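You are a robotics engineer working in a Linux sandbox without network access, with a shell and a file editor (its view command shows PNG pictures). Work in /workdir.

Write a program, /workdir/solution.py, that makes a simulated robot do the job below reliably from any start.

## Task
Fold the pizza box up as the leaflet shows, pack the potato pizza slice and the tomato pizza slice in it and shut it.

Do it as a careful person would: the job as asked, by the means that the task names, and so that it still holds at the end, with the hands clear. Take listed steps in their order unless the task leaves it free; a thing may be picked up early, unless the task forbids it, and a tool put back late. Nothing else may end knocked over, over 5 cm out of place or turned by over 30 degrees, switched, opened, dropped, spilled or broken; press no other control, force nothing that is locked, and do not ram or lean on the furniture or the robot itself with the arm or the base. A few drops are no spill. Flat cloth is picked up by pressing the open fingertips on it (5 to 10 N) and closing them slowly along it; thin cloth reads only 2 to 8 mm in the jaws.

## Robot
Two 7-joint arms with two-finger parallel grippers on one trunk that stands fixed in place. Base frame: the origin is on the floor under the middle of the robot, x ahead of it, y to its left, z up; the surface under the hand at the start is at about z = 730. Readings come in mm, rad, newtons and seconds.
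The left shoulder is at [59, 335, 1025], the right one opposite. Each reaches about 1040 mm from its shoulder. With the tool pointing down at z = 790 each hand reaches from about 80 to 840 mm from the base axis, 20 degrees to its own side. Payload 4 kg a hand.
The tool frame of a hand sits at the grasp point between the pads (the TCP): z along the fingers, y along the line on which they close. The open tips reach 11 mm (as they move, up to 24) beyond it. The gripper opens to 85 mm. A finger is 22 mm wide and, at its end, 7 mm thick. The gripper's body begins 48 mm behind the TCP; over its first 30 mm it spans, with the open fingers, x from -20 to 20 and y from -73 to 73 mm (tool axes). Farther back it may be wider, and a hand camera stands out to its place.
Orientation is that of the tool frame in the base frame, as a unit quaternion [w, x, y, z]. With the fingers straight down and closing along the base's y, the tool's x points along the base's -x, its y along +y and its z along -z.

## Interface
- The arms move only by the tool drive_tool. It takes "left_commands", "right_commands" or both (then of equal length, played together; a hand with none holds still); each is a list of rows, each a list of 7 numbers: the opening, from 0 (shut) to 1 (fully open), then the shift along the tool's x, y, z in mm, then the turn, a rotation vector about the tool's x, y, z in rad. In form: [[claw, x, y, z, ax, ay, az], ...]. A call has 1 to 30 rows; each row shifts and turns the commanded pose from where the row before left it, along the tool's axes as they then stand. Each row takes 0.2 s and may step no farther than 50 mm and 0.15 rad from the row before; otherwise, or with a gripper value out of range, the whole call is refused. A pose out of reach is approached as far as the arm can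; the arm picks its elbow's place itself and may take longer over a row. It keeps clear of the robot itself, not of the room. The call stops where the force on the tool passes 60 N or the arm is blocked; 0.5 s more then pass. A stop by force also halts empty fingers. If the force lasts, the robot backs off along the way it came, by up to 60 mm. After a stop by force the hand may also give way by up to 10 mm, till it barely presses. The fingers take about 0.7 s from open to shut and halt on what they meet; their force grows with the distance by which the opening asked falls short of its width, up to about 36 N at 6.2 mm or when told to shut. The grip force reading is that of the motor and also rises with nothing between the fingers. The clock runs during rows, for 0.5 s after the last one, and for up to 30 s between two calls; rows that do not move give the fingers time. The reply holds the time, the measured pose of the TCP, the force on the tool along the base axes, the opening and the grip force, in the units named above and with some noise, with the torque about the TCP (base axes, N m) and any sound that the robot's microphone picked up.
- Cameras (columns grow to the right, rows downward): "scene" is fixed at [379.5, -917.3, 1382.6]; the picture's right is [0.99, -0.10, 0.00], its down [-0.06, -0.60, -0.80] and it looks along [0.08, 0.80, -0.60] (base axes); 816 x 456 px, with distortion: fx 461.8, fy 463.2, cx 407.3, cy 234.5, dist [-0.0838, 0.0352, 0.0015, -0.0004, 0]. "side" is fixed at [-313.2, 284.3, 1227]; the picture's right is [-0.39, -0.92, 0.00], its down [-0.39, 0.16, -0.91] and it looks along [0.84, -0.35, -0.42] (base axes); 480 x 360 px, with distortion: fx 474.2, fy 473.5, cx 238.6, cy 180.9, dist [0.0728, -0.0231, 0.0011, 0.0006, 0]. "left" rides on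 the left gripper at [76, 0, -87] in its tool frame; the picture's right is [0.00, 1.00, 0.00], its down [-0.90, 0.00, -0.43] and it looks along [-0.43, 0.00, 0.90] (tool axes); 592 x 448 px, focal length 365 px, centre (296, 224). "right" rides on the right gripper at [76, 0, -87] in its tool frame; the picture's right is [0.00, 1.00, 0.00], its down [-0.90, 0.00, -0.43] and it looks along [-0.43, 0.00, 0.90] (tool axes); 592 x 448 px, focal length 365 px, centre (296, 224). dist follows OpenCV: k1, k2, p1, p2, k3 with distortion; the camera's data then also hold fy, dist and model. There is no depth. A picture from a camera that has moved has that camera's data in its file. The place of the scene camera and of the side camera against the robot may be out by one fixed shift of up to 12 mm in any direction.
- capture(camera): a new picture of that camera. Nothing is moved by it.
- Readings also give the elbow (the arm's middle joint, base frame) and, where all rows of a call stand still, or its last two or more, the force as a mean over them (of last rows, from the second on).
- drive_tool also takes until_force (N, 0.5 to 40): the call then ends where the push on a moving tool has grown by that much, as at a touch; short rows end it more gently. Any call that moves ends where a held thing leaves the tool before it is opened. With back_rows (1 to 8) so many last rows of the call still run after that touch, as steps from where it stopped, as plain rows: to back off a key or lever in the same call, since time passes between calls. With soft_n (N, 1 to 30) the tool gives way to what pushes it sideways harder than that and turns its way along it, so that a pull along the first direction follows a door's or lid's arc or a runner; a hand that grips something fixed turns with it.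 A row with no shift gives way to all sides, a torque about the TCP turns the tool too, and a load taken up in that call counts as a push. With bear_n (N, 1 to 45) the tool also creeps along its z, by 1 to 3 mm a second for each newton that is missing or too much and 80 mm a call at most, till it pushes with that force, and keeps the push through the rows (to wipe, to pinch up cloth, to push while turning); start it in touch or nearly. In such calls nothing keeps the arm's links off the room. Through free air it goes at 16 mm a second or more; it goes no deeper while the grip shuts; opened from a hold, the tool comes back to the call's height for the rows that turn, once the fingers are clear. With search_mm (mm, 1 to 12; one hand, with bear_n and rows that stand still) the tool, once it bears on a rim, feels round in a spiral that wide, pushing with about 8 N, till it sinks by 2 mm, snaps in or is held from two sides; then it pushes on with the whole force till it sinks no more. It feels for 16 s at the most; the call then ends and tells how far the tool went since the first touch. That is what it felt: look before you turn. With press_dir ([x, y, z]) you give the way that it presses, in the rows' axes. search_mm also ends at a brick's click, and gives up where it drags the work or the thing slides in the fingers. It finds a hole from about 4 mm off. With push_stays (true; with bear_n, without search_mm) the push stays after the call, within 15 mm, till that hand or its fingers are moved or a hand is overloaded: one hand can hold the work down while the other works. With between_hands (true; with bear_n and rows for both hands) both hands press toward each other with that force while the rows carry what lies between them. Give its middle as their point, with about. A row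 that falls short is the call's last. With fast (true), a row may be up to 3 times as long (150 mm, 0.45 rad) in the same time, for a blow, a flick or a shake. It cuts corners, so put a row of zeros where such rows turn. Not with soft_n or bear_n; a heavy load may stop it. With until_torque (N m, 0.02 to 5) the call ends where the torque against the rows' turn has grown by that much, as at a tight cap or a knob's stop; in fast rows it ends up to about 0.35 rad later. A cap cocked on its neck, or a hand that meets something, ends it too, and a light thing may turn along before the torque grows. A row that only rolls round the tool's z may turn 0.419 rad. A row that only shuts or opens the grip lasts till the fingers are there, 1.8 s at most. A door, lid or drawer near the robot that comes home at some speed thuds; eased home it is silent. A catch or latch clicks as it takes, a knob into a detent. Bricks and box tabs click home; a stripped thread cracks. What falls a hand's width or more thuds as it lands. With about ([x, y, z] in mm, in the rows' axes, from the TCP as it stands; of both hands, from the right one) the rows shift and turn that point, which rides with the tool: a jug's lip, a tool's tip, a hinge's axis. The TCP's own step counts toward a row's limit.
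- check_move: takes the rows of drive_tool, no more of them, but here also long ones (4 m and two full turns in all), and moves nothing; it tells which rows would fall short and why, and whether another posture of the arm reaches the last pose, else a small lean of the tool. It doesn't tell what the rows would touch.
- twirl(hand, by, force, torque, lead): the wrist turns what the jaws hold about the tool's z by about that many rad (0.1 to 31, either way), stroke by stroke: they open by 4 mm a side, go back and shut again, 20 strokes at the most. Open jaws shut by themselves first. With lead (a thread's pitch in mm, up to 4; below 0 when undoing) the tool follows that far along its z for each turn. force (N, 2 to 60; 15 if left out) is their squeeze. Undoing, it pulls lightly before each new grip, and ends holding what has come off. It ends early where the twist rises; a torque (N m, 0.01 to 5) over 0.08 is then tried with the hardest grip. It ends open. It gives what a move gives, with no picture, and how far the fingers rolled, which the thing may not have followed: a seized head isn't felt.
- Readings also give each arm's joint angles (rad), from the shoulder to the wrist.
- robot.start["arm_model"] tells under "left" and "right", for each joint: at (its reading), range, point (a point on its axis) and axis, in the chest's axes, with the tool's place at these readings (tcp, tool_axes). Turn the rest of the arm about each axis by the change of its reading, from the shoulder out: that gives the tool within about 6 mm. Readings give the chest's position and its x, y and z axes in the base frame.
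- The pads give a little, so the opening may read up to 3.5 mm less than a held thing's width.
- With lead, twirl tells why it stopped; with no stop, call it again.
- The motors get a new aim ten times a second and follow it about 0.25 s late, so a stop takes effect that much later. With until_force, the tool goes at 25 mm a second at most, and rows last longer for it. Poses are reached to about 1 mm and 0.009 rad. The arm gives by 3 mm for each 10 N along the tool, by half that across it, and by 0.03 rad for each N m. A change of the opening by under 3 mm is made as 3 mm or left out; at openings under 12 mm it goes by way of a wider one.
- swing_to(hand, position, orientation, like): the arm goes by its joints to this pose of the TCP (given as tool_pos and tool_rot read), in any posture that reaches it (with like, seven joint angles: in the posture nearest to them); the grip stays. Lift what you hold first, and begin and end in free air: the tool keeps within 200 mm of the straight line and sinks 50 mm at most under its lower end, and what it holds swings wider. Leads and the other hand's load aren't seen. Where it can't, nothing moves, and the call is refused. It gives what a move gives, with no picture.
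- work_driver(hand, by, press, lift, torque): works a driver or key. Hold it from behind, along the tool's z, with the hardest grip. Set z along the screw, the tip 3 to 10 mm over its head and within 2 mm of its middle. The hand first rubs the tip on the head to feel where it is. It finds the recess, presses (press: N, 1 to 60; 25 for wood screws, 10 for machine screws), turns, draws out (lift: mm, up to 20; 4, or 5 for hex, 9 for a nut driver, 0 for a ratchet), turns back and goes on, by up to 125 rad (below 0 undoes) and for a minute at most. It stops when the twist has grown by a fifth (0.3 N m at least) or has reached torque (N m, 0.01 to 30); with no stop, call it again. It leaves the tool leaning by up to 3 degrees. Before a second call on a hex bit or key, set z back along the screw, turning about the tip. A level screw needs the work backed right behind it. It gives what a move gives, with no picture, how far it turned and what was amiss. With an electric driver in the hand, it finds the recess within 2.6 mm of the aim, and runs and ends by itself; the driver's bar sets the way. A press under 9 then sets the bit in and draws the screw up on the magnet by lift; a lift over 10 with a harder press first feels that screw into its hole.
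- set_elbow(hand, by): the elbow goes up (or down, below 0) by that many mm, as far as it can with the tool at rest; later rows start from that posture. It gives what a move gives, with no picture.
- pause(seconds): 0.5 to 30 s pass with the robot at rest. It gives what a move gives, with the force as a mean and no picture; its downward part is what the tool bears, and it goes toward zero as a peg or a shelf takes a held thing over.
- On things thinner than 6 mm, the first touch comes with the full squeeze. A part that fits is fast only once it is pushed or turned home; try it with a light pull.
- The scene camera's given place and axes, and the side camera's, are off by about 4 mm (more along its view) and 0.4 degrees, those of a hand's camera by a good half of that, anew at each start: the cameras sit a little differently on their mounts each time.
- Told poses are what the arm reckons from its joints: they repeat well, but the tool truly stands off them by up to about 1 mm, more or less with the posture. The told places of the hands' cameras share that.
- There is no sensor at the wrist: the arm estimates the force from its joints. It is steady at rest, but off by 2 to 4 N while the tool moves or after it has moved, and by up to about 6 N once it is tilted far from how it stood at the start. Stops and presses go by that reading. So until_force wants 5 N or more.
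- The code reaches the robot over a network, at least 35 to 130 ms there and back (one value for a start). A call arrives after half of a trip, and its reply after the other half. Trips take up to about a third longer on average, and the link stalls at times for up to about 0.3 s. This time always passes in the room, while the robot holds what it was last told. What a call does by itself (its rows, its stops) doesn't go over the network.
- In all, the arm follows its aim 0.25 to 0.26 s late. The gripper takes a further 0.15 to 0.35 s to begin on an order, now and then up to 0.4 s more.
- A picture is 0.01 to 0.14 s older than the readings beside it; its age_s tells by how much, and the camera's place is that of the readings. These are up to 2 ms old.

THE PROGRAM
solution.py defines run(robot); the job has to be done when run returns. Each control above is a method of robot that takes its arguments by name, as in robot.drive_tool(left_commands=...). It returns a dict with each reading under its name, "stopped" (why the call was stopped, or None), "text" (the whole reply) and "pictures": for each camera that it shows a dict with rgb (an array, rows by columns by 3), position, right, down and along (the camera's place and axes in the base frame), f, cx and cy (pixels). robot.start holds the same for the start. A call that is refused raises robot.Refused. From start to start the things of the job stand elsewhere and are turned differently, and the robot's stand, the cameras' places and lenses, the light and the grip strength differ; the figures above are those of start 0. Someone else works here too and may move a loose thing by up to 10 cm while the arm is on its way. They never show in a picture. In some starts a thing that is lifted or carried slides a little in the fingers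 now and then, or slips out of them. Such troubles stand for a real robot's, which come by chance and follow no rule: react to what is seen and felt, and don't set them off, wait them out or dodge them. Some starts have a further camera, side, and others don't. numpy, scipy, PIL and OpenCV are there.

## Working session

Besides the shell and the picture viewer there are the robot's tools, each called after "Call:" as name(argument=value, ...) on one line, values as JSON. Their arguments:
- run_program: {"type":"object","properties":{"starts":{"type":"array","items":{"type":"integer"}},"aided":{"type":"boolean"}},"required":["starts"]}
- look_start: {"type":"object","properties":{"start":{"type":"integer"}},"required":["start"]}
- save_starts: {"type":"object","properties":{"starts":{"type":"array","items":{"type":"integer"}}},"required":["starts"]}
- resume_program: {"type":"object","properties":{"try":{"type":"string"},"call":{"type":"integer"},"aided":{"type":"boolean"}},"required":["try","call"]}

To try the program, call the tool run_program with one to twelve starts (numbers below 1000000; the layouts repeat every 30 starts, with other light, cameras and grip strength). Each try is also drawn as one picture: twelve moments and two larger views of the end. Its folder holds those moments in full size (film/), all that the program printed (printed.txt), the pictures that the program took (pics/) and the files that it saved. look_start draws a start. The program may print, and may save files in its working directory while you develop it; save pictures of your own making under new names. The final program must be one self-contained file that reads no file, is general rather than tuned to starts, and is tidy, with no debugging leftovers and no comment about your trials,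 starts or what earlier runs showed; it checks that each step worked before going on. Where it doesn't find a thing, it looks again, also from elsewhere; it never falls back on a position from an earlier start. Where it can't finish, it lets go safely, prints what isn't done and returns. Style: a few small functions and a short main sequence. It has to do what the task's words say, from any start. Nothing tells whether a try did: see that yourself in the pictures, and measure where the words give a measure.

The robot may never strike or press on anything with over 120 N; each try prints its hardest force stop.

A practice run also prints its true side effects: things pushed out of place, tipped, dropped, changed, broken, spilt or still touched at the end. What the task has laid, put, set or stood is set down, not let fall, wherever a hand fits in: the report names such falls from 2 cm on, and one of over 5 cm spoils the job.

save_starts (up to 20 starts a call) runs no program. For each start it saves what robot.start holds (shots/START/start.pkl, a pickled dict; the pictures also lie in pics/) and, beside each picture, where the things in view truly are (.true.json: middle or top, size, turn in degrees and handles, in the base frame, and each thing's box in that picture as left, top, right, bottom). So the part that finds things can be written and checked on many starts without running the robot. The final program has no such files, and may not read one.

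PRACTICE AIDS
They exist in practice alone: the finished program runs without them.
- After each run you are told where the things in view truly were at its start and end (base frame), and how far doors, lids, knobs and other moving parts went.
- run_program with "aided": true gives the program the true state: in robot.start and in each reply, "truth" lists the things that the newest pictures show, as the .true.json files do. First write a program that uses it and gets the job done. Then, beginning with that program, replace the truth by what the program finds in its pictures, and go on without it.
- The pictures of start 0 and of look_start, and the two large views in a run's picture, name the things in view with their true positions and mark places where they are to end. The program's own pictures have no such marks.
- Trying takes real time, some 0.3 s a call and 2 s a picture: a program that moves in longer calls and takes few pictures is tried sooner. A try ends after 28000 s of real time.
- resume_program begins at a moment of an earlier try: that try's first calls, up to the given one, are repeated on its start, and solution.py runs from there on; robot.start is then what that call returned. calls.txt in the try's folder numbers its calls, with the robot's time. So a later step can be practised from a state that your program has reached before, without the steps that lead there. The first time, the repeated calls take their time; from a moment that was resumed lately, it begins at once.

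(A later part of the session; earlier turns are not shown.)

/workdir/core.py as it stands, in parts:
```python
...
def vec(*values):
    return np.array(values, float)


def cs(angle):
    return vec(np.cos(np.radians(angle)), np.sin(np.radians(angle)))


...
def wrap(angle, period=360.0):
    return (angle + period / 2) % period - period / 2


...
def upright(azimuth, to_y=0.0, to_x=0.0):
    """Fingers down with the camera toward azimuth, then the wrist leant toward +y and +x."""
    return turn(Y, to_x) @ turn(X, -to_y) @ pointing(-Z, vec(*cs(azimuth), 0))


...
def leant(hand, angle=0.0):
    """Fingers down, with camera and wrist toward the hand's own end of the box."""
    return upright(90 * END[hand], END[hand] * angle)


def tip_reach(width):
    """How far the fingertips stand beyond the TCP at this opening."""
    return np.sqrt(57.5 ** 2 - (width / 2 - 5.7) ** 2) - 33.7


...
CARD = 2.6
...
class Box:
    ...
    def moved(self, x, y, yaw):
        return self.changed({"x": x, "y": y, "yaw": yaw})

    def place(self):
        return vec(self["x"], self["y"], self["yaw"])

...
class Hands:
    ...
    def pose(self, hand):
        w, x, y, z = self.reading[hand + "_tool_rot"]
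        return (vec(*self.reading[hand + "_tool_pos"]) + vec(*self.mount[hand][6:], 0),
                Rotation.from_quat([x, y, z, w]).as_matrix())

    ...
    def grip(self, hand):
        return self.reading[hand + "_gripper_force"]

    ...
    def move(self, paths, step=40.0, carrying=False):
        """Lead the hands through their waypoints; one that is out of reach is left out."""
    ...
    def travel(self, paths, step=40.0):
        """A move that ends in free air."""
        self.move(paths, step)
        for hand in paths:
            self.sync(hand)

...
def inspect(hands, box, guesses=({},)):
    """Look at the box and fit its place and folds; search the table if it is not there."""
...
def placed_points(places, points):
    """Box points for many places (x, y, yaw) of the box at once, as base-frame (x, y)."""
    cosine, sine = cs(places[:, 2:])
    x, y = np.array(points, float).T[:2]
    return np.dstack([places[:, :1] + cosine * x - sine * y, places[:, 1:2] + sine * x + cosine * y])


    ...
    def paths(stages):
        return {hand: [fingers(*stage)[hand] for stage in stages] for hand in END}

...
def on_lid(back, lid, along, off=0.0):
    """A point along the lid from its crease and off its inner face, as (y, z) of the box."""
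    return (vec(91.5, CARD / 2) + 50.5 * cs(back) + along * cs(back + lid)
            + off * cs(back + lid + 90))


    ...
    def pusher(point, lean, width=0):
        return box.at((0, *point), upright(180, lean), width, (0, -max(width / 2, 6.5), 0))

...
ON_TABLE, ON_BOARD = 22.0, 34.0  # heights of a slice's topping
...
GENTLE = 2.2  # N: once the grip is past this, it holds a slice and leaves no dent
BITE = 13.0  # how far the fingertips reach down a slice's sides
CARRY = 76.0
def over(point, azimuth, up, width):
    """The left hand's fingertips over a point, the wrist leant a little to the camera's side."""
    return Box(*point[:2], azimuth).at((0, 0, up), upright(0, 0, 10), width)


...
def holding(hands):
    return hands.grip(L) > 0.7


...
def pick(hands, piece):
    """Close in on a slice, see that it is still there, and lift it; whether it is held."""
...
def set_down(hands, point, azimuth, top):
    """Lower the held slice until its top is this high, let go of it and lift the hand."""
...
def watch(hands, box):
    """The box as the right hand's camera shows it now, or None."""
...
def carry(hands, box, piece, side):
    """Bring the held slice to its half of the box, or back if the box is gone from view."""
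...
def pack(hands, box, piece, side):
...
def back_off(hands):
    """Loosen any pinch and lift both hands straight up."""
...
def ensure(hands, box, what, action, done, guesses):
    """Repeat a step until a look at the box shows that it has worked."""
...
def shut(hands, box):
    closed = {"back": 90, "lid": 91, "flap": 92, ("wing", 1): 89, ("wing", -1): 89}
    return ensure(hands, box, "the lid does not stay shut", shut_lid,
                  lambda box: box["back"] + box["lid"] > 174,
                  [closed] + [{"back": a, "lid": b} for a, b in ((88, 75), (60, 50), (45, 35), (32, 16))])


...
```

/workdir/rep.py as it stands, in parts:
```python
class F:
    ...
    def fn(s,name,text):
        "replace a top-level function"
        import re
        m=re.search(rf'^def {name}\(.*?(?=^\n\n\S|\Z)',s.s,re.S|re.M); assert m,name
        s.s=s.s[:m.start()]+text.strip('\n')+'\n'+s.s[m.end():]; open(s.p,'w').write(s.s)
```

Call:
run_program(starts=[11,2,1,13,3], aided=true)

```text
start 11: the program ran to its end; ended at 51 s after 18 calls; force stops 0; side effects: none; picture: runs/054_start11/film.png
truly, at the start (base frame, mm): pizza box middle [505.0, 9.0, 731.0], turned 139.0 degrees; potato pizza slice middle [655.0, 275.0, 754.0], turned 163.0 degrees; pizza box inside top [504.0, 8.0, 733.0], turned 139.0 degrees; tomato pizza slice middle [570.0, 303.0, 754.0], turned 158.0 degrees; pizza box right back ear middle [345.0, -5.0, 731.0], turned to 0.0 degrees (shut 90.0, open 0.0); pizza box back wall middle [428.0, -79.0, 731.0], turned to -0.0 degrees (shut 90.0, open 0.0); pizza box right lid wing middle [276.0, -99.0, 731.0], turned to 0.0 degrees (shut 90.0, open 0.0); pizza box lid middle [355.0, -163.0, 731.0], turned to 0.0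 degrees (shut 90.0, open 0.0); pizza box right side middle [421.0, 83.0, 731.0], turned to 0.0 degrees (shut 90.0, open 0.0); pizza box left back ear middle [513.0, -152.0, 731.0], turned to 0.0 degrees (shut 90.0, open 0.0); pizza box left lid wing middle [430.0, -232.0, 731.0], turned to 0.0 degrees (shut 90.0, open 0.0); small serving board middle [613.0, 289.0, 736.0], turned 161.0 degrees; pizza box left side middle [589.0, -64.0, 731.0], turned to -0.0 degrees (shut 90.0, open 0.0); pizza box lid flap middle [285.0, -244.0, 731.0], turned to 0.0 degrees (shut 90.0, open 0.0); pizza box right front ear middle [498.0, 171.0, 731.0], turned to -0.0 degrees (shut 90.0, open 0.0); pizza box front wall middle [582.0, 97.0, 731.0], turned to -0.0 degrees (shut 90.0, open 0.0)
truly, at the end (base frame, mm): pizza box middle [505.0, 9.0, 731.0], turned 139.0 degrees; potato pizza slice middle [656.0, 274.0, 754.0], turned 163.0 degrees; pizza box inside top [504.0, 8.0, 733.0], turned 139.0 degrees; tomato pizza slice middle [570.0, 303.0, 754.0], turned 158.0 degrees; small serving board middle [613.0, 289.0, 736.0], turned 161.0 degrees; pizza box inner wall middle [619.0, 140.0, 731.0], turned to 0.0 degrees (shut 90.0, open 0.0); pizza box wall top middle [600.0, 119.0, 731.0], turned to -0.0 degrees (shut 90.0, open 0.0); pizza box right front ear middle [498.0, 171.0, 731.0], turned to -0.0 degrees (shut 90.0, open 0.0); pizza box front wall middle [582.0, 97.0, 731.0], turned to -0.0 degrees (shut 90.0, open 0.0); pizza box left front ear middle [666.0, 25.0, 731.0], turned to -0.0 degrees (shut 90.0, open 0.0); pizza box right back ear middle [345.0, -5.0, 731.0], turned to 0.0 degrees (shut 90.0, open 0.0); pizza box back wall middle [428.0, -79.0, 731.0], turned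 to -0.0 degrees (shut 90.0, open 0.0); pizza box right lid wing middle [276.0, -99.0, 731.0], turned to 0.0 degrees (shut 90.0, open 0.0); pizza box lid middle [355.0, -163.0, 731.0], turned to 0.0 degrees (shut 90.0, open 0.0); pizza box right side middle [421.0, 83.0, 731.0], turned to 0.0 degrees (shut 90.0, open 0.0); pizza box left back ear middle [513.0, -152.0, 731.0], turned to 0.0 degrees (shut 90.0, open 0.0)
truly, parts that move: pizza box right back ear turns from 90 (shut) to 0 (open) degrees: 0 at the start, 0 to 0 on the way, 0 at the end; pizza box back wall turns from 90 (shut) to 0 (open) degrees: -0 at the start, -0 to -0 on the way, -0 at the end; pizza box right lid wing turns from 90 (shut) to 0 (open) degrees: 0 at the start, 0 to 0 on the way, 0 at the end; pizza box lid turns from 90 (shut) to 0 (open) degrees: 0 at the start, 0 to 0 on the way, 0 at the end; pizza box right side turns from 90 (shut) to 0 (open) degrees: 0 at the start, 0 to 0 on the way, 0 at the end; pizza box left back ear turns from 90 (shut) to 0 (open) degrees: 0 at the start, 0 to 0 on the way, 0 at the end; pizza box left lid wing turns from 90 (shut) to 0 (open) degrees: 0 at the start, 0 to 0 on the way, 0 at the end; pizza box left side turns from 90 (shut) to 0 (open) degrees: -0 at the start, -0 to -0 on the way, -0 at the end

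start 2: the program ran to its end; ended at 33 s after 17 calls; force stops 0; side effects: pizza slice broken; picture: runs/054_start2/film.png
truly, at the start (base frame, mm): pizza box middle [411.0, -180.0, 731.0], turned -156.0 degrees; potato pizza slice middle [416.0, 159.0, 754.0], turned 61.0 degrees; pizza box inside top [412.0, -181.0, 733.0], turned -156.0 degrees; tomato pizza slice middle [462.0, 236.0, 754.0], turned 56.0 degrees; pizza box left side middle [513.0, -134.0, 731.0], turned to 0.0 degrees (shut 90.0, open 0.0); pizza box left back ear middle [561.0, -240.0, 731.0], turned to 0.0 degrees (shut 90.0, open 0.0); pizza box back wall middle [459.0, -286.0, 731.0], turned to -0.0 degrees (shut 90.0, open 0.0); pizza box leaflet middle [758.0, -177.0, 863.0], turned -75.0 degrees; pizza box left front ear middle [464.0, -27.0, 731.0], turned to -0.0 degrees (shut 90.0, open 0.0); pizza box left lid wing middle [599.0, -349.0, 731.0], turned to 0.0 degrees (shut 90.0, open 0.0); pizza box front wall middle [363.0, -73.0, 731.0], turned to -0.0 degrees (shut 90.0, open 0.0); small serving board middle [439.0, 198.0, 736.0], turned 59.0 degrees; pizza box lid middle [505.0, -388.0, 731.0], turned to 0.0 degrees (shut 90.0, open 0.0); pizza box right side middle [309.0, -226.0, 731.0], turned to 0.0 degrees (shut 90.0, open 0.0); pizza box right back ear middle [357.0, -332.0, 731.0], turned to 0.0 degrees (shut 90.0, open 0.0); pizza box wall top middle [351.0, -48.0, 731.0], turned to -0.0 degrees (shut 90.0, open 0.0)
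truly, at the end (base frame, mm): pizza box middle [411.0, -180.0, 731.0], turned -156.0 degrees; potato pizza slice middle [416.0, 159.0, 754.0], turned 61.0 degrees; pizza box inside top [412.0, -181.0, 733.0], turned -156.0 degrees; tomato pizza slice middle [462.0, 236.0, 754.0], turned 56.0 degrees; small serving board middle [439.0, 198.0, 736.0], turned 59.0 degrees; pizza box left front ear middle [464.0, -27.0, 731.0], turned to -0.0 degrees (shut 90.0, open 0.0); pizza box inner wall middle [340.0, -22.0, 731.0], turned to 0.0 degrees (shut 90.0, open 0.0); pizza box wall top middle [351.0, -48.0, 731.0], turned to -0.0 degrees (shut 90.0, open 0.0); pizza box left side middle [513.0, -134.0, 731.0], turned to 0.0 degrees (shut 90.0, open 0.0); pizza box front wall middle [363.0, -73.0, 731.0], turned to -0.0 degrees (shut 90.0, open 0.0); pizza box left back ear middle [561.0, -240.0, 731.0], turned to 0.0 degrees (shut 90.0, open 0.0); pizza box back wall middle [459.0, -286.0, 731.0], turned to -0.0 degrees (shut 90.0, open 0.0); pizza box leaflet middle [758.0, -177.0, 863.0], turned -75.0 degrees; pizza box left lid wing middle [599.0, -349.0, 731.0], turned to 0.0 degrees (shut 90.0, open 0.0); pizza box lid middle [505.0, -388.0, 731.0], turned to 0.0 degrees (shut 90.0, open 0.0); pizza box right side middle [309.0, -226.0, 731.0], turned to 0.0 degrees (shut 90.0, open 0.0)
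truly, parts that move: pizza box left side turns from 90 (shut) to 0 (open) degrees: 0 at the start, 0 to 0 on the way, 0 at the end; pizza box left back ear turns from 90 (shut) to 0 (open) degrees: 0 at the start, 0 to 0 on the way, 0 at the end; pizza box back wall turns from 90 (shut) to 0 (open) degrees: -0 at the start, -0 to -0 on the way, -0 at the end; pizza box left front ear turns from 90 (shut) to 0 (open) degrees: -0 at the start, -0 to -0 on the way, -0 at the end; pizza box left lid wing turns from 90 (shut) to 0 (open) degrees: 0 at the start, 0 to 0 on the way, 0 at the end; pizza box front wall turns from 90 (shut) to 0 (open) degrees: -0 at the start, -0 to -0 on the way, -0 at the end; pizza box lid turns from 90 (shut) to 0 (open) degrees: 0 at the start, 0 to 0 on the way, 0 at the end; pizza box right side turns from 90 (shut) to 0 (open) degrees: 0 at the start, 0 to 0 on the way, 0 at the end

start 1: the program ran to its end; ended at 36 s after 19 calls; force stops 0; side effects: none; picture: runs/054_start1/film.png
truly, at the start (base frame, mm): pizza box middle [366.0, -233.0, 731.0], turned 175.0 degrees; potato pizza slice middle [443.0, 205.0, 754.0], turned -77.0 degrees; pizza box inside top [366.0, -235.0, 733.0], turned 175.0 degrees; tomato pizza slice middle [461.0, 117.0, 754.0], turned -82.0 degrees; pizza box left back ear middle [468.0, -358.0, 731.0], turned to 0.0 degrees (shut 90.0, open 0.0); pizza box left side middle [478.0, -243.0, 731.0], turned to 0.0 degrees (shut 90.0, open 0.0); small serving board middle [452.0, 161.0, 736.0], turned -79.0 degrees; pizza box back wall middle [357.0, -350.0, 731.0], turned to -0.0 degrees (shut 90.0, open 0.0); pizza box left lid wing middle [449.0, -473.0, 731.0], turned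 to 0.0 degrees (shut 90.0, open 0.0); pizza box leaflet middle [732.0, -266.0, 863.0], turned -82.0 degrees; pizza box lid middle [348.0, -461.0, 731.0], turned to 0.0 degrees (shut 90.0, open 0.0); pizza box inner wall middle [381.0, -61.0, 731.0], turned to 0.0 degrees (shut 90.0, open 0.0); pizza box left front ear middle [487.0, -125.0, 731.0], turned to -0.0 degrees (shut 90.0, open 0.0); pizza box wall top middle [378.0, -89.0, 731.0], turned to -0.0 degrees (shut 90.0, open 0.0); pizza box right back ear middle [246.0, -340.0, 731.0], turned to 0.0 degrees (shut 90.0, open 0.0); pizza box front wall middle [376.0, -117.0, 731.0], turned to -0.0 degrees (shut 90.0, open 0.0)
truly, at the end (base frame, mm): pizza box middle [366.0, -233.0, 731.0], turned 175.0 degrees; potato pizza slice middle [443.0, 206.0, 754.0], turned -77.0 degrees; pizza box inside top [366.0, -235.0, 733.0], turned 175.0 degrees; tomato pizza slice middle [461.0, 117.0, 754.0], turned -82.0 degrees; small serving board middle [452.0, 161.0, 736.0], turned -79.0 degrees; pizza box left back ear middle [468.0, -358.0, 731.0], turned to 0.0 degrees (shut 90.0, open 0.0); pizza box inner wall middle [381.0, -61.0, 731.0], turned to 0.0 degrees (shut 90.0, open 0.0); pizza box left side middle [478.0, -243.0, 731.0], turned to 0.0 degrees (shut 90.0, open 0.0); pizza box back wall middle [357.0, -350.0, 731.0], turned to -0.0 degrees (shut 90.0, open 0.0); pizza box wall top middle [378.0, -89.0, 731.0], turned to -0.0 degrees (shut 90.0, open 0.0); pizza box left lid wing middle [449.0, -473.0, 731.0], turned to 0.0 degrees (shut 90.0, open 0.0); pizza box leaflet middle [732.0, -266.0, 863.0], turned -82.0 degrees; pizza box lid middle [348.0, -461.0, 731.0], turned to 0.0 degrees (shut 90.0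, open 0.0); pizza box front wall middle [376.0, -117.0, 731.0], turned to -0.0 degrees (shut 90.0, open 0.0); pizza box left front ear middle [487.0, -125.0, 731.0], turned to -0.0 degrees (shut 90.0, open 0.0); pizza box right back ear middle [246.0, -340.0, 731.0], turned to 0.0 degrees (shut 90.0, open 0.0)
truly, parts that move: pizza box left back ear turns from 90 (shut) to 0 (open) degrees: 0 at the start, 0 to 0 on the way, 0 at the end; pizza box left side turns from 90 (shut) to 0 (open) degrees: 0 at the start, 0 to 0 on the way, 0 at the end; pizza box back wall turns from 90 (shut) to 0 (open) degrees: -0 at the start, -0 to -0 on the way, -0 at the end; pizza box left lid wing turns from 90 (shut) to 0 (open) degrees: 0 at the start, 0 to 0 on the way, 0 at the end; pizza box lid turns from 90 (shut) to 0 (open) degrees: 0 at the start, 0 to 0 on the way, 0 at the end; pizza box inner wall turns from 90 (shut) to 0 (open) degrees: 0 at the start, 0 to 0 on the way, 0 at the end; pizza box left front ear turns from 90 (shut) to 0 (open) degrees: -0 at the start, -0 to -0 on the way, -0 at the end; pizza box wall top turns from 90 (shut) to 0 (open) degrees: -0 at the start, -0 to -0 on the way, -0 at the end

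start 13: the program ran to its end; ended at 44 s after 22 calls; force stops 0; side effects: pizza slice broken; picture: runs/054_start13/film.png
truly, at the start (base frame, mm): pizza box middle [381.0, -224.0, 731.0], turned 169.0 degrees; potato pizza slice middle [368.0, 209.0, 754.0], turned 169.0 degrees; pizza box inside top [381.0, -226.0, 733.0], turned 169.0 degrees; tomato pizza slice middle [280.0, 229.0, 754.0], turned 164.0 degrees; pizza box left side middle [491.0, -245.0, 731.0], turned to 0.0 degrees (shut 90.0, open 0.0); pizza box left back ear middle [469.0, -359.0, 731.0], turned to 0.0 degrees (shut 90.0, open 0.0); pizza box back wall middle [359.0, -339.0, 731.0], turned to -0.0 degrees (shut 90.0, open 0.0); pizza box left front ear middle [512.0, -129.0, 731.0], turned to -0.0 degrees (shut 90.0, open 0.0); pizza box front wall middle [403.0, -109.0, 731.0], turned to -0.0 degrees (shut 90.0, open 0.0); pizza box leaflet middle [726.0, -170.0, 863.0], turned -96.0 degrees; pizza box wall top middle [408.0, -81.0, 731.0], turned to -0.0 degrees (shut 90.0, open 0.0); pizza box left lid wing middle [438.0, -470.0, 731.0], turned to 0.0 degrees (shut 90.0, open 0.0); small serving board middle [324.0, 219.0, 736.0], turned 167.0 degrees; pizza box right side middle [271.0, -203.0, 731.0], turned to 0.0 degrees (shut 90.0, open 0.0); pizza box lid middle [339.0, -448.0, 731.0], turned to 0.0 degrees (shut 90.0, open 0.0); pizza box inner wall middle [413.0, -54.0, 731.0], turned to 0.0 degrees (shut 90.0, open 0.0)
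truly, at the end (base frame, mm): pizza box middle [381.0, -224.0, 731.0], turned 169.0 degrees; potato pizza slice middle [368.0, 209.0, 754.0], turned 169.0 degrees; pizza box inside top [381.0, -226.0, 733.0], turned 169.0 degrees; tomato pizza slice middle [280.0, 229.0, 754.0], turned 164.0 degrees; small serving board middle [324.0, 219.0, 736.0], turned 167.0 degrees; pizza box left side middle [491.0, -245.0, 731.0], turned to 0.0 degrees (shut 90.0, open 0.0); pizza box left back ear middle [469.0, -359.0, 731.0], turned to 0.0 degrees (shut 90.0, open 0.0); pizza box inner wall middle [413.0, -54.0, 731.0], turned to 0.0 degrees (shut 90.0, open 0.0); pizza box back wall middle [359.0, -339.0, 731.0], turned to -0.0 degrees (shut 90.0, open 0.0); pizza box left front ear middle [512.0, -129.0, 731.0], turned to -0.0 degrees (shut 90.0, open 0.0); pizza box wall top middle [408.0, -81.0, 731.0], turned to -0.0 degrees (shut 90.0, open 0.0); pizza box front wall middle [403.0, -109.0, 731.0], turned to -0.0 degrees (shut 90.0, open 0.0); pizza box leaflet middle [726.0, -170.0, 863.0], turned -96.0 degrees; pizza box right front ear middle [293.0, -88.0, 731.0], turned to -0.0 degrees (shut 90.0, open 0.0); pizza box left lid wing middle [438.0, -470.0, 731.0], turned to 0.0 degrees (shut 90.0, open 0.0); pizza box right side middle [271.0, -203.0, 731.0], turned to 0.0 degrees (shut 90.0, open 0.0)
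truly, parts that move: pizza box left side turns from 90 (shut) to 0 (open) degrees: 0 at the start, 0 to 0 on the way, 0 at the end; pizza box left back ear turns from 90 (shut) to 0 (open) degrees: 0 at the start, 0 to 0 on the way, 0 at the end; pizza box back wall turns from 90 (shut) to 0 (open) degrees: -0 at the start, -0 to -0 on the way, -0 at the end; pizza box left front ear turns from 90 (shut) to 0 (open) degrees: -0 at the start, -0 to -0 on the way, -0 at the end; pizza box front wall turns from 90 (shut) to 0 (open) degrees: -0 at the start, -0 to -0 on the way, -0 at the end; pizza box wall top turns from 90 (shut) to 0 (open) degrees: -0 at the start, -0 to -0 on the way, -0 at the end; pizza box left lid wing turns from 90 (shut) to 0 (open) degrees: 0 at the start, 0 to 0 on the way, 0 at the end; pizza box right side turns from 90 (shut) to 0 (open) degrees: 0 at the start, 0 to 0 on the way, 0 at the end

start 3: the program ran to its end; ended at 27 s after 13 calls; force stops 0; side effects: none; picture: runs/054_start3/film.png
truly, at the start (base frame, mm): pizza box middle [418.0, -243.0, 731.0], turned -167.0 degrees; potato pizza slice middle [481.0, 109.0, 754.0], turned 98.0 degrees; pizza box inside top [419.0, -244.0, 733.0], turned -167.0 degrees; tomato pizza slice middle [471.0, 198.0, 754.0], turned 93.0 degrees; pizza box left side middle [527.0, -218.0, 731.0], turned to 0.0 degrees (shut 90.0, open 0.0); pizza box left back ear middle [553.0, -331.0, 731.0], turned to 0.0 degrees (shut 90.0, open 0.0); pizza box back wall middle [444.0, -356.0, 731.0], turned to -0.0 degrees (shut 90.0, open 0.0); pizza box left front ear middle [501.0, -103.0, 731.0], turned to -0.0 degrees (shut 90.0, open 0.0); pizza box front wall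 middle [393.0, -129.0, 731.0], turned to -0.0 degrees (shut 90.0, open 0.0); pizza box right side middle [310.0, -267.0, 731.0], turned to 0.0 degrees (shut 90.0, open 0.0); pizza box wall top middle [387.0, -101.0, 731.0], turned to -0.0 degrees (shut 90.0, open 0.0); small serving board middle [476.0, 154.0, 736.0], turned 96.0 degrees; pizza box right back ear middle [335.0, -380.0, 731.0], turned to 0.0 degrees (shut 90.0, open 0.0); pizza box inner wall middle [380.0, -74.0, 731.0], turned to 0.0 degrees (shut 90.0, open 0.0); pizza box left lid wing middle [568.0, -446.0, 731.0], turned to 0.0 degrees (shut 90.0, open 0.0); pizza box lid middle [469.0, -465.0, 731.0], turned to 0.0 degrees (shut 90.0, open 0.0)
truly, at the end (base frame, mm): pizza box middle [418.0, -243.0, 731.0], turned -167.0 degrees; potato pizza slice middle [480.0, 109.0, 754.0], turned 98.0 degrees; pizza box inside top [419.0, -244.0, 733.0], turned -167.0 degrees; tomato pizza slice middle [471.0, 198.0, 754.0], turned 93.0 degrees; small serving board middle [476.0, 153.0, 736.0], turned 96.0 degrees; pizza box inner wall middle [380.0, -74.0, 731.0], turned to 0.0 degrees (shut 90.0, open 0.0); pizza box left front ear middle [501.0, -103.0, 731.0], turned to -0.0 degrees (shut 90.0, open 0.0); pizza box left side middle [527.0, -218.0, 731.0], turned to 0.0 degrees (shut 90.0, open 0.0); pizza box wall top middle [387.0, -101.0, 731.0], turned to -0.0 degrees (shut 90.0, open 0.0); pizza box left back ear middle [553.0, -331.0, 731.0], turned to 0.0 degrees (shut 90.0, open 0.0); pizza box back wall middle [444.0, -356.0, 731.0], turned to -0.0 degrees (shut 90.0, open 0.0); pizza box front wall middle [393.0, -129.0, 731.0], turned to -0.0 degrees (shut 90.0, open 0.0); pizza box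 right side middle [310.0, -267.0, 731.0], turned to 0.0 degrees (shut 90.0, open 0.0); pizza box right back ear middle [335.0, -380.0, 731.0], turned to 0.0 degrees (shut 90.0, open 0.0); pizza box left lid wing middle [568.0, -446.0, 731.0], turned to 0.0 degrees (shut 90.0, open 0.0); pizza box lid middle [469.0, -465.0, 731.0], turned to 0.0 degrees (shut 90.0, open 0.0)
truly, parts that move: pizza box left side turns from 90 (shut) to 0 (open) degrees: 0 at the start, 0 to 0 on the way, 0 at the end; pizza box left back ear turns from 90 (shut) to 0 (open) degrees: 0 at the start, 0 to 0 on the way, 0 at the end; pizza box back wall turns from 90 (shut) to 0 (open) degrees: -0 at the start, -0 to -0 on the way, -0 at the end; pizza box left front ear turns from 90 (shut) to 0 (open) degrees: -0 at the start, -0 to -0 on the way, -0 at the end; pizza box front wall turns from 90 (shut) to 0 (open) degrees: -0 at the start, -0 to -0 on the way, -0 at the end; pizza box right side turns from 90 (shut) to 0 (open) degrees: 0 at the start, 0 to 0 on the way, 0 at the end; pizza box wall top turns from 90 (shut) to 0 (open) degrees: -0 at the start, -0 to -0 on the way, -0 at the end; pizza box right back ear turns from 90 (shut) to 0 (open) degrees: 0 at the start, 0 to 0 on the way, 0 at the end
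```

```bash
cd /workdir && for d in runs/054_*; do echo "## $d $(grep '^start' $d/log.txt)"; grep -E '^  (ask|  |lifted|down|end)|left the' $d/log.txt | sed -E 's/\[[0-9.]+, [0-9.]+, ([0-9.]+)\] \[.*\]/z\1/; s/   ! stopped in row ([0-9]+).*/!\1/; s/ +/ /g; s/z754.0 0//' | tr '\n' ' '; echo; done
```

```text
## runs/054_start1 start 1 21 [52, 48.5, 45.3, 42.1, 38.9]
 ask 52 w52.5 g0.0   pause w52.5 g0.1   ask 48.5 w48.9 g1.3   pause w48.9 g1.2   ask 45.3 w46.5 g2.1   pause w46.5 g2.6   ask 42.1 w43.5 g4.7   pause w43.5 g5.0   ask 38.9 w40.8 g7.7   pause w40.8 g8.3   lifted w40.8 g7.4 z811.0 0  pause w40.8 g7.8 z811.0 0  down w40.8 g7.0   end w57.3 g0.2  
## runs/054_start11 start 11 15 [52, 48.5, 45.3, 42.1]
 ask 52 w52.7 g1.0   pause w52.7 g1.0   ask 48.5 w48.3 g2.8   pause w48.3 g1.8   ask 45.3 w45.6 g3.2   pause w45.6 g2.9   ask 42.1 w39.9 g10.2   pause w42.4 g5.3   lifted w42.0 g4.5 z815.0 0  pause w42.0 g4.8 z815.0 0  down w42.0 g4.5 z755.0 1  end w57.5 g0.0  
## runs/054_start13 start 13 21 [52, 48.5, 45.3, 42.1, 38.9, 35.7]
 ask 52 w52.4 g0.1   pause w52.4 g0.3   ask 48.5 w48.8 g2.0   pause w48.8 g1.0  !3  ask 45.3 w46.1 g2.2   pause w46.1 g2.6   ask 42.1 w43.6 g10.4   pause w43.6 g3.6   ask 38.9 w41.2 g6.9   pause w41.2 g7.0   ask 35.7 w38.3 g7.4   pause w38.3 g7.4   lifted w38.3 g7.1 z811.0 0  pause w38.3 g7.0 z811.0 0  down w38.3 g7.1 z756.0 0  end w56.9 g0.1  
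## runs/054_start2 start 2 21 [52, 48.5, 45.3, 42.1]
 ask 52 w52.4 g0.0   pause w52.4 g0.1  !3  ask 48.5 w51.3 g0.5   pause w49.7 g1.5   ask 45.3 w45.9 g2.9   pause w45.9 g2.7   ask 42.1 w42.1 g0.0   pause w43.2 g2.3   lifted w43.2 g2.1 z811.0 0  pause w43.2 g2.0 z811.0 0  down w43.2 g2.4 z756.0 0  end w57.2 g0.0  
## runs/054_start3 start 3 15 [52, 48.5]
 ask 52 w52.0 g0.3   pause w52.0 g0.3   ask 48.5 w46.8 g2.4   pause w46.8 g3.1   lifted w46.8 g1.9 z815.0 0  pause w46.8 g2.0 z815.0 0  down w46.8 g2.1   end w57.6 g0.0  
```

```bash
cd /workdir && sed -n 1,62p runs/052_start11/log.txt | cut -c1-175; grep -n -A7 'slide:9' runs/052_start11/log.txt | tail -42 | cut -c1-150
```

```text
[1] sweeps:5 L(453,381,307) | 
[3] sweeps:5 R(374,-43,306) | 
[24] sweeps:14 L(470,170,326) R(470,-350,326) | 
[27] sweeps:14 L(470,170,326) R(470,-350,326) | 
[30] sweeps:14 L(470,169,326) R(470,-350,325) | 
[34] sweeps:14 L(469,170,327) R(470,-350,327) | 
== survey call 16 pic 8 real 57 at 508,11,139 sup 449 err 1,4,-0 :: j7 -1.9 -1.6
== slices 1.31 pot at 652,276,34,75 err -0,-3,-2,2 0.49 tom at 572,306,34,69 err -4,1,-2,1
[46] slide:9 L(-1,-36,9) R(-45,216,6) | 1,4,-0
[47] slide:10 L(-0,-36,6) e(-0,-1,4) F(1,-1,7) R(-45,216,3) e(-0,1,7) F(-0,3,13) | 1,4,-0
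   ! stopped in row 10 (right hand): the force on the tool passed its limit at 60 N (the readings are from after the stop)
[49] slide:12 L(18,-9,7) R(-89,219,3) | 1,21,10
[52] back_off:8 L(18,-10,168) | 1,21,10
[55] back_off:8 R(-90,220,167) | 1,21,10
[57] go_to_vie:10 L(0,-110,200) R(0,129,200) J7 -2.92 | 1,21,10
== inspect call 24 pic 10 real 101 at 495,-2,149 sup 123 err 1,3,-0 :: j7 -1.2 -2.9
[59] slide:9 L(-0,-34,11) R(-45,215,6) | 1,3,-0
[61] slide:10 L(1,-35,6) e(1,0,4) F(4,2,11) R(-45,215,3) e(1,-0,7) F(1,2,14) | 1,3,-0
[64] slide:12 L(40,4,7) e(-4,-3,5) F(-3,-3,9) R(-103,212,3) e(2,-0,7) F(6,2,14) | 10,26,16
[65] slide:13 L(43,7,7) e(-5,-3,5) F(-4,-3,8) R(-105,212,3) e(2,-1,7) F(7,2,14) | 11,27,17
[66] slide:15 L(46,7,93) R(-105,213,91) | 11,27,17
[68] go_to_vie:10 L(76,-61,200) R(-27,156,199) | 11,27,17
== inspect call 32 pic 12 real 129 at 473,-17,166 sup 104 err 1,2,0 :: j7 -1.9 -2.2
[70] slide:9 L(0,-35,11) R(-45,215,6) | 1,2,0
[72] slide:10 L(0,-35,7) e(0,0,5) F(2,-1,6) R(-46,215,3) e(-0,-0,7) F(2,1,14) | 1,2,0
[73] slide:12 L(24,-27,7) e(-3,-1,5) F(-4,-1,5) R(-55,214,3) e(3,0,7) F(6,2,15) | 5,5,3
[74] slide:13 L(28,-25,7) e(-3,-0,5) F(-3,-1,5) R(-58,213,3) e(2,-0,7) F(6,1,14) | 5,5,4
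[76] slide:15 L(27,-26,95) R(-58,215,90) | 5,5,4
[78] go_to_vie:10 L(39,-99,200) R(1,137,200) | 5,5,4
== inspect call 40 pic 14 real 152 at 468,-18,170 sup 121 err 0,3,0 :: j7 -1.9 -2.2
[81] slide:9 L(0,-36,11) R(-44,215,7) | 0,3,0
[82] slide:10 L(0,-36,6) e(0,-1,4) F(4,-2,11) R(-45,215,3) e(0,0,7) F(3,2,13) | 0,3,0
[84] slide:12 L(15,-30,7) e(-5,-0,5) F(-3,-1,7) R(-46,215,3) e(1,0,7) F(3,2,15) | 0,3,0
[85] slide:13 L(20,-30,7) e(-5,-0,5) F(-4,0,7) R(-46,215,3) e(1,-0,7) F(4,2,13) | 1,3,1
[87] slide:15 L(20,-30,94) R(-47,215,90) | 1,3,1
[88] go_to_vie:10 L(28,-105,200) R(6,134,201) | 1,3,1
== inspect call 48 pic 16 real 172 at 467,-18,170 sup 119 err 1,3,1 :: j7 -1.9 -2.2
[91] slide:9 L(0,-35,10) R(-45,214,7) | 1,3,1
[92] slide:10 L(0,-35,7) e(0,0,5) F(4,0,10) R(-45,215,3) e(-0,-0,7) F(3,0,14) | 1,3,1
[94] slide:12 L(15,-32,7) e(-4,-2,5) F(-4,1,8) R(-46,215,3) e(1,-1,7) F(5,-1,14) | 1,3,1
[94] slide:13 L(19,-30,7) e(-5,-1,5) F(-4,0,8) R(-46,215,3) e(1,-1,7) F(7,-1,16) | 1,3,1
[96] slide:15 L(19,-30,95) R(-47,216,90) | 1,3,1
[98] go_to_vie:10 L(26,-105,199) R(6,133,201) | 1,3,1
== inspect call 56 pic 18 real 192 at 467,-18,170 sup 116 err 0,3,1 :: j7 -1.9 -2.2
[104] calibrate:4 L(-1,-140,189) R(-1,171,189) | 0,3,1
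[107] calibrate:4 L(-1,-140,191) R(0,170,190) | 0,3,1
[110] calibrate:4 L(1,-140,190) R(1,170,190) | 0,3,1
== calibrate call 65 pic 24 real 219 at 467,-21,171 sup 459 err 1,0,0 :: j7 -1.7 -2.2
[113] anchor:8 R(1,25,13) | 1,0,0
[114] anchor:9 R(1,25,9) e(1,-0,7) F(1,2,15) | 1,0,0
   press right F(-1,-4,32)
[119] raise_sid:7 L(141,-27,150) | 1,0,0
[121] lift_wall:2 L(158,25,4) | 1,0,0
[123] pry:5 L(147,26,0) e(10,1,2) F(17,1,9) | 1,0,0
[124] pry:6 L(145,25,1) e(8,0,-2) F(11,1,0) | -1,0,0
[128] pry:8 L(130,24,34) e(8,-1,-1) F(13,-1,4) | -4,-0,-1 s+=42
[130] lift_wall:4 L(162,25,22) | -4,-0,-1 s+=16
[130] push_over:5 L(162,-26,22) | -4,-0,-1
[135] push_over:6 L(65,-24,24) e(2,1,5) F(9,-0,11) | -4,-0,-1 s+=142 e+-=-15 e++=-15
[137] push_over:9 L(128,-24,100) | -4,-0,-1 s+=73 e+-=-1 e++=-1
[140] go_to_vie:10 L(-1,-110,200) R(-0,131,201) | -1,0,-1
== inspect call 80 pic 26 real 301 at 469,-21,170 sup 170 err 1,-0,-0 :: s+=73/73 j7 -1.8 -2.3
41-[94] slide:13 L(19,-30,7) e(-5,-1,5) F(-4,0,8) R(-46,215,3) e(1,-1,7) F(7,-1,16) | 1,3,1
42-[96] slide:15 L(19,-30,95) R(-47,216,90) | 1,3,1
43-[98] go_to_vie:10 L(26,-105,199) R(6,133,201) | 1,3,1
44-== inspect call 56 pic 18 real 192 at 467,-18,170 sup 116 err 0,3,1 :: j7 -1.9 -2.2
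45-[104] calibrate:4 L(-1,-140,189) R(-1,171,189) | 0,3,1
--
146:[352] slide:9 L(-2,-36,10) R(-45,215,7) | 1,-0,-0
147-[353] slide:10 L(-0,-34,6) e(-0,1,4) F(3,-0,9) R(-45,215,3) e(0,-0,7) F(2,1,16) | 1,-0,-0
148-[357] slide:12 L(22,118,6) e(-1,-1,4) F(-1,-3,7) R(-70,353,3) e(-2,-3,7) F(-0,-5,13) | 3,128,6
149-[358] slide:13 L(23,120,7) e(-1,-0,5) F(-1,-1,7) R(-70,355,3) e(-3,-4,7) F(-1,-6,13) | 4,130,6
150-[360] slide:15 L(24,120,94) R(-68,357,91) | 5,131,6
151-[361] go_to_vie:10 L(37,46,200) R(-8,282,200) | 5,131,6
152-== inspect call 180 pic 38 real 801 at 447,-150,175 sup 138 err 1,-0,0 :: front=92/90 top=85/81 inner=95/98 s+=89/89 e++=86/84 e+-=86/90 s-=90/89 
153:[364] slide:9 L(-1,-35,11) R(-45,214,6) | 1,-0,0
154-[365] slide:10 L(-1,-34,6) e(-1,0,4) F(3,-1,9) R(-45,214,3) e(0,-1,7) F(3,-1,15) | 1,-0,0
155-[367] slide:12 L(15,-15,7) e(-3,-1,5) F(-1,-3,7) R(-50,228,3) e(-1,-3,7) F(2,-5,13) | 5,14,3
156-[368] slide:13 L(18,-12,7) e(-4,1,5) F(-3,-0,6) R(-50,230,3) e(-2,-4,7) F(1,-6,13) | 7,16,3
157-[369] slide:15 L(19,-15,94) R(-49,231,91) | 7,16,3
158-[371] go_to_vie:10 L(25,-88,199) R(4,150,200) | 7,16,3
159-== inspect call 188 pic 40 real 822 at 439,-167,178 sup 160 err 0,-1,0 :: front=92/90 top=85/81 inner=95/98 s+=89/89 e++=86/84 e+-=86/90 s-=90/89 
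160:[373] slide:9 L(1,-36,11) R(-45,216,6) | 0,-1,0
161-[374] slide:10 L(0,-35,7) e(0,-0,5) F(3,-1,8) R(-45,215,3) e(0,-0,7) F(2,-1,14) | 0,-1,0
162-[375] slide:12 L(5,-32,7) e(-5,-1,5) F(-3,-1,7) R(-45,215,3) e(-0,-2,7) F(2,-1,15) | 0,-1,0
163-[376] slide:13 L(11,-31,7) e(-5,-0,5) F(-4,-1,6) R(-45,215,3) e(-1,-3,7) F(2,-4,14) | 0,-1,0
164-[378] slide:15 L(11,-31,94) R(-45,216,90) | 0,-1,0
165-[380] go_to_vie:10 L(13,-108,199) R(3,133,200) | 0,-1,0
166-== inspect call 196 pic 42 real 842 at 440,-167,178 sup 152 err 1,-1,0 :: front=91/90 top=85/81 inner=95/98 s+=89/89 e++=86/84 e+-=87/90 s-=90/89 
167:[382] slide:9 L(0,-35,11) R(-44,216,7) | 1,-1,0
168-[383] slide:10 L(-0,-34,7) e(-0,1,5) F(3,-1,8) R(-43,216,3) e(2,1,7) F(4,1,15) | 1,-1,0
169-[384] slide:12 L(8,-32,7) e(-3,0,5) F(-2,-2,6) R(-44,216,3) e(1,-1,7) F(3,-2,14) | 1,-1,0
170-[385] slide:13 L(11,-31,7) e(-3,0,5) F(-2,-0,5) R(-44,216,3) e(1,-1,7) F(5,-2,15) | 1,-1,0
171-[387] slide:15 L(12,-31,95) R(-44,217,90) | 1,-1,0
172-[388] go_to_vie:10 L(14,-106,199) R(4,133,200) | 1,-1,0
173-== inspect call 204 pic 44 real 861 at 439,-167,178 sup 159 err 0,-1,0 :: front=92/90 top=85/80 inner=95/98 s+=89/89 e++=86/84 e+-=86/90 s-=90/89 
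174:[391] slide:9 L(-0,-36,11) R(-45,215,7) | 0,-1,0
175-[392] slide:10 L(-0,-34,6) e(-0,1,4) F(2,-2,8) R(-45,215,3) e(0,0,7) F(4,1,16) | 0,-1,0
176-[393] slide:12 L(7,-31,7) e(-3,0,5) F(-3,-0,6) R(-45,215,3) e(-0,-2,7) F(3,-2,15) | 0,-1,0
177-[394] slide:13 L(10,-31,7) e(-4,0,5) F(-3,-0,6) R(-45,215,3) e(-0,-3,7) F(2,-4,16) | 0,-1,0
178-[396] slide:15 L(10,-32,95) R(-44,216,90) | 0,-1,0
179-[397] go_to_vie:10 L(13,-106,200) R(4,133,200) | 0,-1,0
180-== inspect call 212 pic 46 real 879 at 439,-167,178 sup 159 err 1,-1,0 :: front=91/90 top=85/80 inner=95/98 s+=89/89 e++=86/84 e+-=86/90 s-=90/89 
181-[400] raise_bac:10 R(-0,378,199) | 1,-1,0
```

```bash
cd /workdir && cat rep.py && python3 - <<'E'
from rep import F
d=F('d_steps')
d.fn('shut_lid','''def pusher(box, point, lean, width=0):
    """The right hand's front fingertip at a point (y, z) of the box."""
    return box.at((0, *point), upright(180, lean), width, (0, -max(width / 2, 6.5), 0))


def straddle(box, lid):
    """The right hand with one finger on the lid and the other behind the back wall."""
    point = on_lid(90, lid, 60, -CARD / 2)
    gap = vec(93.5, 29) - point
    return pusher(box, point, np.degrees(np.arctan2(-gap[1], gap[0])), np.hypot(*gap))


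def rake(box, *point):
    """The inner edge of the left hand's parted fingertips at a point (y, z) of the box."""
    return box.at((0, *point), leant(L, 25), 40, (-11, 0, 0))


def lower_lid(hands, box):
    """Push the lid forward with the right hand while the left keeps the box from sliding."""
    push = partial(pusher, box)
    start = box["back"], box["lid"], 160
    hands.travel({L: [rake(box, -105, 110), rake(box, -105, 42)],
                  R: [box.at((0, 310, 300), upright(135)), push((320, 190), 25),
                      push(on_lid(*start, -30), 35)]})
    hands.move({L: [rake(box, -93.5, 42)], R: [push(on_lid(*start, -8), 35)]}, 15)
    stages = (45, 20, 160), (60, 24, 150), (75, 28, 130), (85, 35, 100), (88, 48, 75), (90, 60, 60)
    hands.move({R: [push(on_lid(*stage, -CARD / 2), 35) for stage in stages]}, 10)
    point = on_lid(*stages[-1], -CARD / 2)
    hands.move({R: [push(point, 25, width) for width in (0, 20, 40, 60, 80)]
                + [push(point, 35, 80), push(point, 44, 80), straddle(box, 60)]})
    hands.move({R: [straddle(box, 66)]}, 5)


def tuck_flap(hands, box):
    """The left hand steers the flap in behind the front wall as the right brings the lid down."""
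    def lid_angle():
        (position, axes), width = hands.pose(R), hands.width(R)
        origin, frame = box.frame()
        _, y, z = (position + axes @ (0, -width / 2, tip_reach(width)) - origin) @ frame
        return np.degrees(np.arctan2(91.5 - y, z - 53.1))

    def on_flap(lid, flap):
        heading = 90 + lid + flap
        return rake(box, *(on_lid(90, lid, 173) + 24 * cs(heading) + CARD / 2 * cs(heading - 90)))

    hands.travel({L: [rake(box, -125, 45), rake(box, -125, 105)]})
    hands.move({L: [on_flap(lid_angle(), flap) for flap in (55, 70, 85, 100, 108)]}, 6)
    for aim in range(69, 97, 3):
        if lid_angle() < 82:
            hands.move({L: [on_flap(min(lid_angle() + 3, 79), 108)], R: [straddle(box, aim)]}, 15)
    hands.travel({L: [rake(box, -125, 64), rake(box, -125, 115)]}, 15)


def shut_lid(hands, box):
    """Bring the lid down with its flap inside, unless it is so already, and press it home."""
    if box["lid"] < 68:
        lower_lid(hands, box)
        tuck_flap(hands, box)
    hands.travel({L: [rake(box, -55, 125), rake(box, -55, 80)]})
    hands.move({L: [rake(box, -55, 55)]}, 3)
    if box["lid"] < 68:
        hands.travel({R: [pusher(box, (32, 75), 25, 80), pusher(box, (50, 150), 25, 80)]}, 15)
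    hands.travel({L: [rake(box, -55, 66), rake(box, -55, 130)]}, 12)
''')
c=F('c2_look')
c('box.at((0, -35, max(up + 4, 2)), leant(L, 20)), R: box.at((-45, 215, up), leant(R))','box.at((0, -35, up + 3), leant(L, 20)), R: box.at((-45, 215, up), leant(R))')
c('paths([(box, -4)]), 4)','paths([(box, -2.5)]), 4)')
c('(box.moved(*on), -4)','(box.moved(*on), -2.5)')
c('''    for _ in range(5):
        goal''','''    for leeway in 7, 7, 12, 18, 24:
        goal''')
c('< (7, 7, 3.5)):','< leeway * vec(1, 1, 0.5)):')
e=F('e_slices')
e('''GENTLE = 2.2  # N: once the grip is past this, it holds a slice and leaves no dent
''','''SNUG = 46.0  # an opening that holds a slice and leaves no dent
''')
e('''    hands.move({L: [at(top - BITE, width) for width in (62, 56, 52)]})
    for width in (48.5, 45.3, 42.1):
        if hands.grip(L) < GENTLE or width > 48:
            hands.move({L: [at(top - BITE, width)] * 3})
    hands.travel({L: [at(up, hands.aim[L][2]) for up in (top, max(CARRY, top + 10))]}, 15)
''','''    for width in SNUG + 7, SNUG + 3.5, SNUG:
        hands.move({L: [at(top - BITE, width)] * 5})
    hands.travel({L: [at(up, SNUG) for up in (top, max(CARRY, top + 10))]}, 15)
''')
e("at(up, hands.aim[L][2])]}, 8, carrying=True)","at(up, SNUG)]}, 8, carrying=True)")
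e.fn('carry','''def carry(hands, box, piece, side):
    """Bring the held slice to its half of the box, following the box if it has been moved."""
    for _ in range(3):
        slot, azimuth = placed_points(box.place()[None], [(35 * side, 3)])[0, 0], box["yaw"] + 270
        hands.travel({L: [over(slot, azimuth, CARRY, SNUG)]}, 25)
        seen = watch(hands, box)
        if seen is box:
            piece.place = vec(*slot, CARD + ON_TABLE, azimuth)
            return
        box = seen or box
''')
e.fn('set_down','''def set_down(hands, place):
    """Lower the held slice to a place (x, y, top, heading), let go of it and lift the hand."""
    top, at = place[2], partial(over, place, place[3])
    hands.travel({L: [at(max(CARRY, top + 10), SNUG)]}, 25)
    for up in (top + 5, top - BITE + 5, top - BITE):
        if holding(hands):
            with suppress(Blocked):
                hands.move({L: [at(up, SNUG)]}, 8, carrying=True)
    position, axes, _ = hands.aim[L]
    hands.travel({L: [(position, axes, 57)] * 3 + [at(CARRY, 57), at(130, 57)]}, 20)
''')
e('''    azimuth += wrap(piece.place[3] - azimuth, 180)
    at, top = partial(over, piece.place, azimuth), piece.place[2]
''','''    piece.place[3] = azimuth + wrap(piece.place[3] - azimuth, 180)
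    top, at = piece.place[2], partial(over, piece.place, piece.place[3])
''')
e('''        try:
            if pick(hands, piece):
                carry(hands, box, piece, side)
        except Blocked:
            back_off(hands)
        box = inspect(hands, box)
''','''        try:
            if pick(hands, piece):
                carry(hands, box, piece, side)
        except Blocked:
            back_off(hands)
        if holding(hands):
            set_down(hands, piece.place)
        box = inspect(hands, box)
''')
m=F('f_main')
m.fn('shut','''def shut(hands, box):
    closed = {"back": 90, "lid": 91, "flap": 92, ("wing", 1): 89, ("wing", -1): 89}
    return ensure(hands, box, "the lid does not stay shut", shut_lid,
                  lambda box: box["back"] + box["lid"] > 171,
                  [closed, {"back": 86, "lid": 78, "flap": -6}]
                  + [{"back": a, "lid": b} for a, b in ((88, 75), (60, 50), (45, 35), (32, 16))])
''')
E
cat > x1.py <<'E'
def resume(H,box,free,slices):
    for piece, side in zip(slices, (1, -1)):
        box = pack(H, box, piece, side)
    shut(H,box)
E
./build x1.py
```

```text
class F:
    def __init__(s,n): s.p=f'/workdir/src/{n}.py'; s.s=open(s.p).read()
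    def __call__(s,a,b):
        assert s.s.count(a)==1,(s.s.count(a),a); s.s=s.s.replace(a,b); open(s.p,'w').write(s.s)
    def fn(s,name,text):
        "replace a top-level function"
        import re
        m=re.search(rf'^def {name}\(.*?(?=^\n\n\S|\Z)',s.s,re.S|re.M); assert m,name
        s.s=s.s[:m.start()]+text.strip('\n')+'\n'+s.s[m.end():]; open(s.p,'w').write(s.s)
1248 core.py
```

```bash
cd /workdir && python3 - <<'E'
from rep import F
F('e_slices')('hands.grip(L) > 0.7','hands.grip(L) > 0.5')
E
./build x1.py
```

```text
1248 core.py
```

Call:
resume_program(try="052_start11", call=267, aided=true)

```text
start 11: the program ran to its end; ended at 666 s after 67 calls; force stops 1, the hardest at 60 N; side effects: none; picture: runs/055_start11/film.png
truly, at the start (base frame, mm): pizza box middle [505.0, 9.0, 731.0], turned 139.0 degrees; potato pizza slice middle [655.0, 275.0, 754.0], turned 163.0 degrees; pizza box inside top [504.0, 8.0, 733.0], turned 139.0 degrees; tomato pizza slice middle [570.0, 303.0, 754.0], turned 158.0 degrees; pizza box right back ear middle [345.0, -5.0, 731.0], turned to 0.0 degrees (shut 90.0, open 0.0); pizza box back wall middle [428.0, -79.0, 731.0], turned to -0.0 degrees (shut 90.0, open 0.0); pizza box right lid wing middle [276.0, -99.0, 731.0], turned to 0.0 degrees (shut 90.0, open 0.0); pizza box lid middle [355.0, -163.0, 731.0], turned to 0.0 degrees (shut 90.0, open 0.0); pizza box right side middle [421.0, 83.0, 731.0], turned to 0.0 degrees (shut 90.0, open 0.0); pizza box left back ear middle [513.0, -152.0, 731.0], turned to 0.0 degrees (shut 90.0, open 0.0); pizza box left lid wing middle [430.0, -232.0, 731.0], turned to 0.0 degrees (shut 90.0, open 0.0); small serving board middle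 [613.0, 289.0, 736.0], turned 161.0 degrees; pizza box left side middle [589.0, -64.0, 731.0], turned to -0.0 degrees (shut 90.0, open 0.0); pizza box lid flap middle [285.0, -244.0, 731.0], turned to 0.0 degrees (shut 90.0, open 0.0); pizza box right front ear middle [498.0, 171.0, 731.0], turned to -0.0 degrees (shut 90.0, open 0.0); pizza box front wall middle [582.0, 97.0, 731.0], turned to -0.0 degrees (shut 90.0, open 0.0)
truly, at the end (base frame, mm): pizza box middle [444.0, -173.0, 731.0], turned 177.0 degrees; potato pizza slice middle [410.0, -167.0, 745.0], turned 177.0 degrees; pizza box inside top [444.0, -175.0, 733.0], turned 177.0 degrees; tomato pizza slice middle [479.0, -179.0, 745.0], turned 177.0 degrees; pizza box wall top middle [449.0, -85.0, 782.0], turned to 79.9 degrees (shut 90.0, open 0.0); pizza box inner wall middle [449.0, -89.0, 758.0], turned to 99.2 degrees (shut 90.0, open 0.0); pizza box front wall middle [449.0, -82.0, 757.0], turned to 89.5 degrees (shut 90.0, open 0.0); pizza box lid flap middle [448.0, -93.0, 754.0], turned to 85.6 degrees (shut 90.0, open 0.0); pizza box left front ear middle [506.0, -88.0, 757.0], turned to 89.6 degrees (shut 90.0, open 0.0); pizza box right front ear middle [391.0, -82.0, 757.0], turned to 89.6 degrees (shut 90.0, open 0.0); pizza box lid middle [443.0, -180.0, 778.0], turned to 94.3 degrees (shut 90.0, open 0.0); pizza box left lid wing middle [526.0, -182.0, 759.0], turned to 87.9 degrees (shut 90.0, open 0.0); pizza box left side middle [530.0, -178.0, 757.0], turned to 89.6 degrees (shut 90.0, open 0.0); pizza box right lid wing middle [361.0, -173.0, 759.0], turned to 87.9 degrees (shut 90.0, open 0.0); pizza box right side middle [357.0, -168.0, 757.0], turned to 89.6 degrees (shut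 90.0, open 0.0); pizza box back wall middle [438.0, -266.0, 757.0], turned to 87.9 degrees (shut 90.0, open 0.0)
truly, parts that move: pizza box right back ear turns from 90 (shut) to 0 (open) degrees: 0 at the start, -14.7 to 160.6 on the way, 90.1 at the end; pizza box back wall turns from 90 (shut) to 0 (open) degrees: -0 at the start, -2.6 to 90.5 on the way, 87.9 at the end; pizza box right lid wing turns from 90 (shut) to 0 (open) degrees: 0 at the start, 0 to 143.8 on the way, 87.9 at the end; pizza box lid turns from 90 (shut) to 0 (open) degrees: 0 at the start, -1.3 to 94.3 on the way, 94.3 at the end; pizza box right side turns from 90 (shut) to 0 (open) degrees: 0 at the start, 0 to 141.9 on the way, 89.6 at the end; pizza box left back ear turns from 90 (shut) to 0 (open) degrees: 0 at the start, -15.8 to 162.9 on the way, 90.1 at the end; pizza box left lid wing turns from 90 (shut) to 0 (open) degrees: 0 at the start, 0 to 144.3 on the way, 87.9 at the end; pizza box left side turns from 90 (shut) to 0 (open) degrees: -0 at the start, -0 to 142.3 on the way, 89.6 at the end
```

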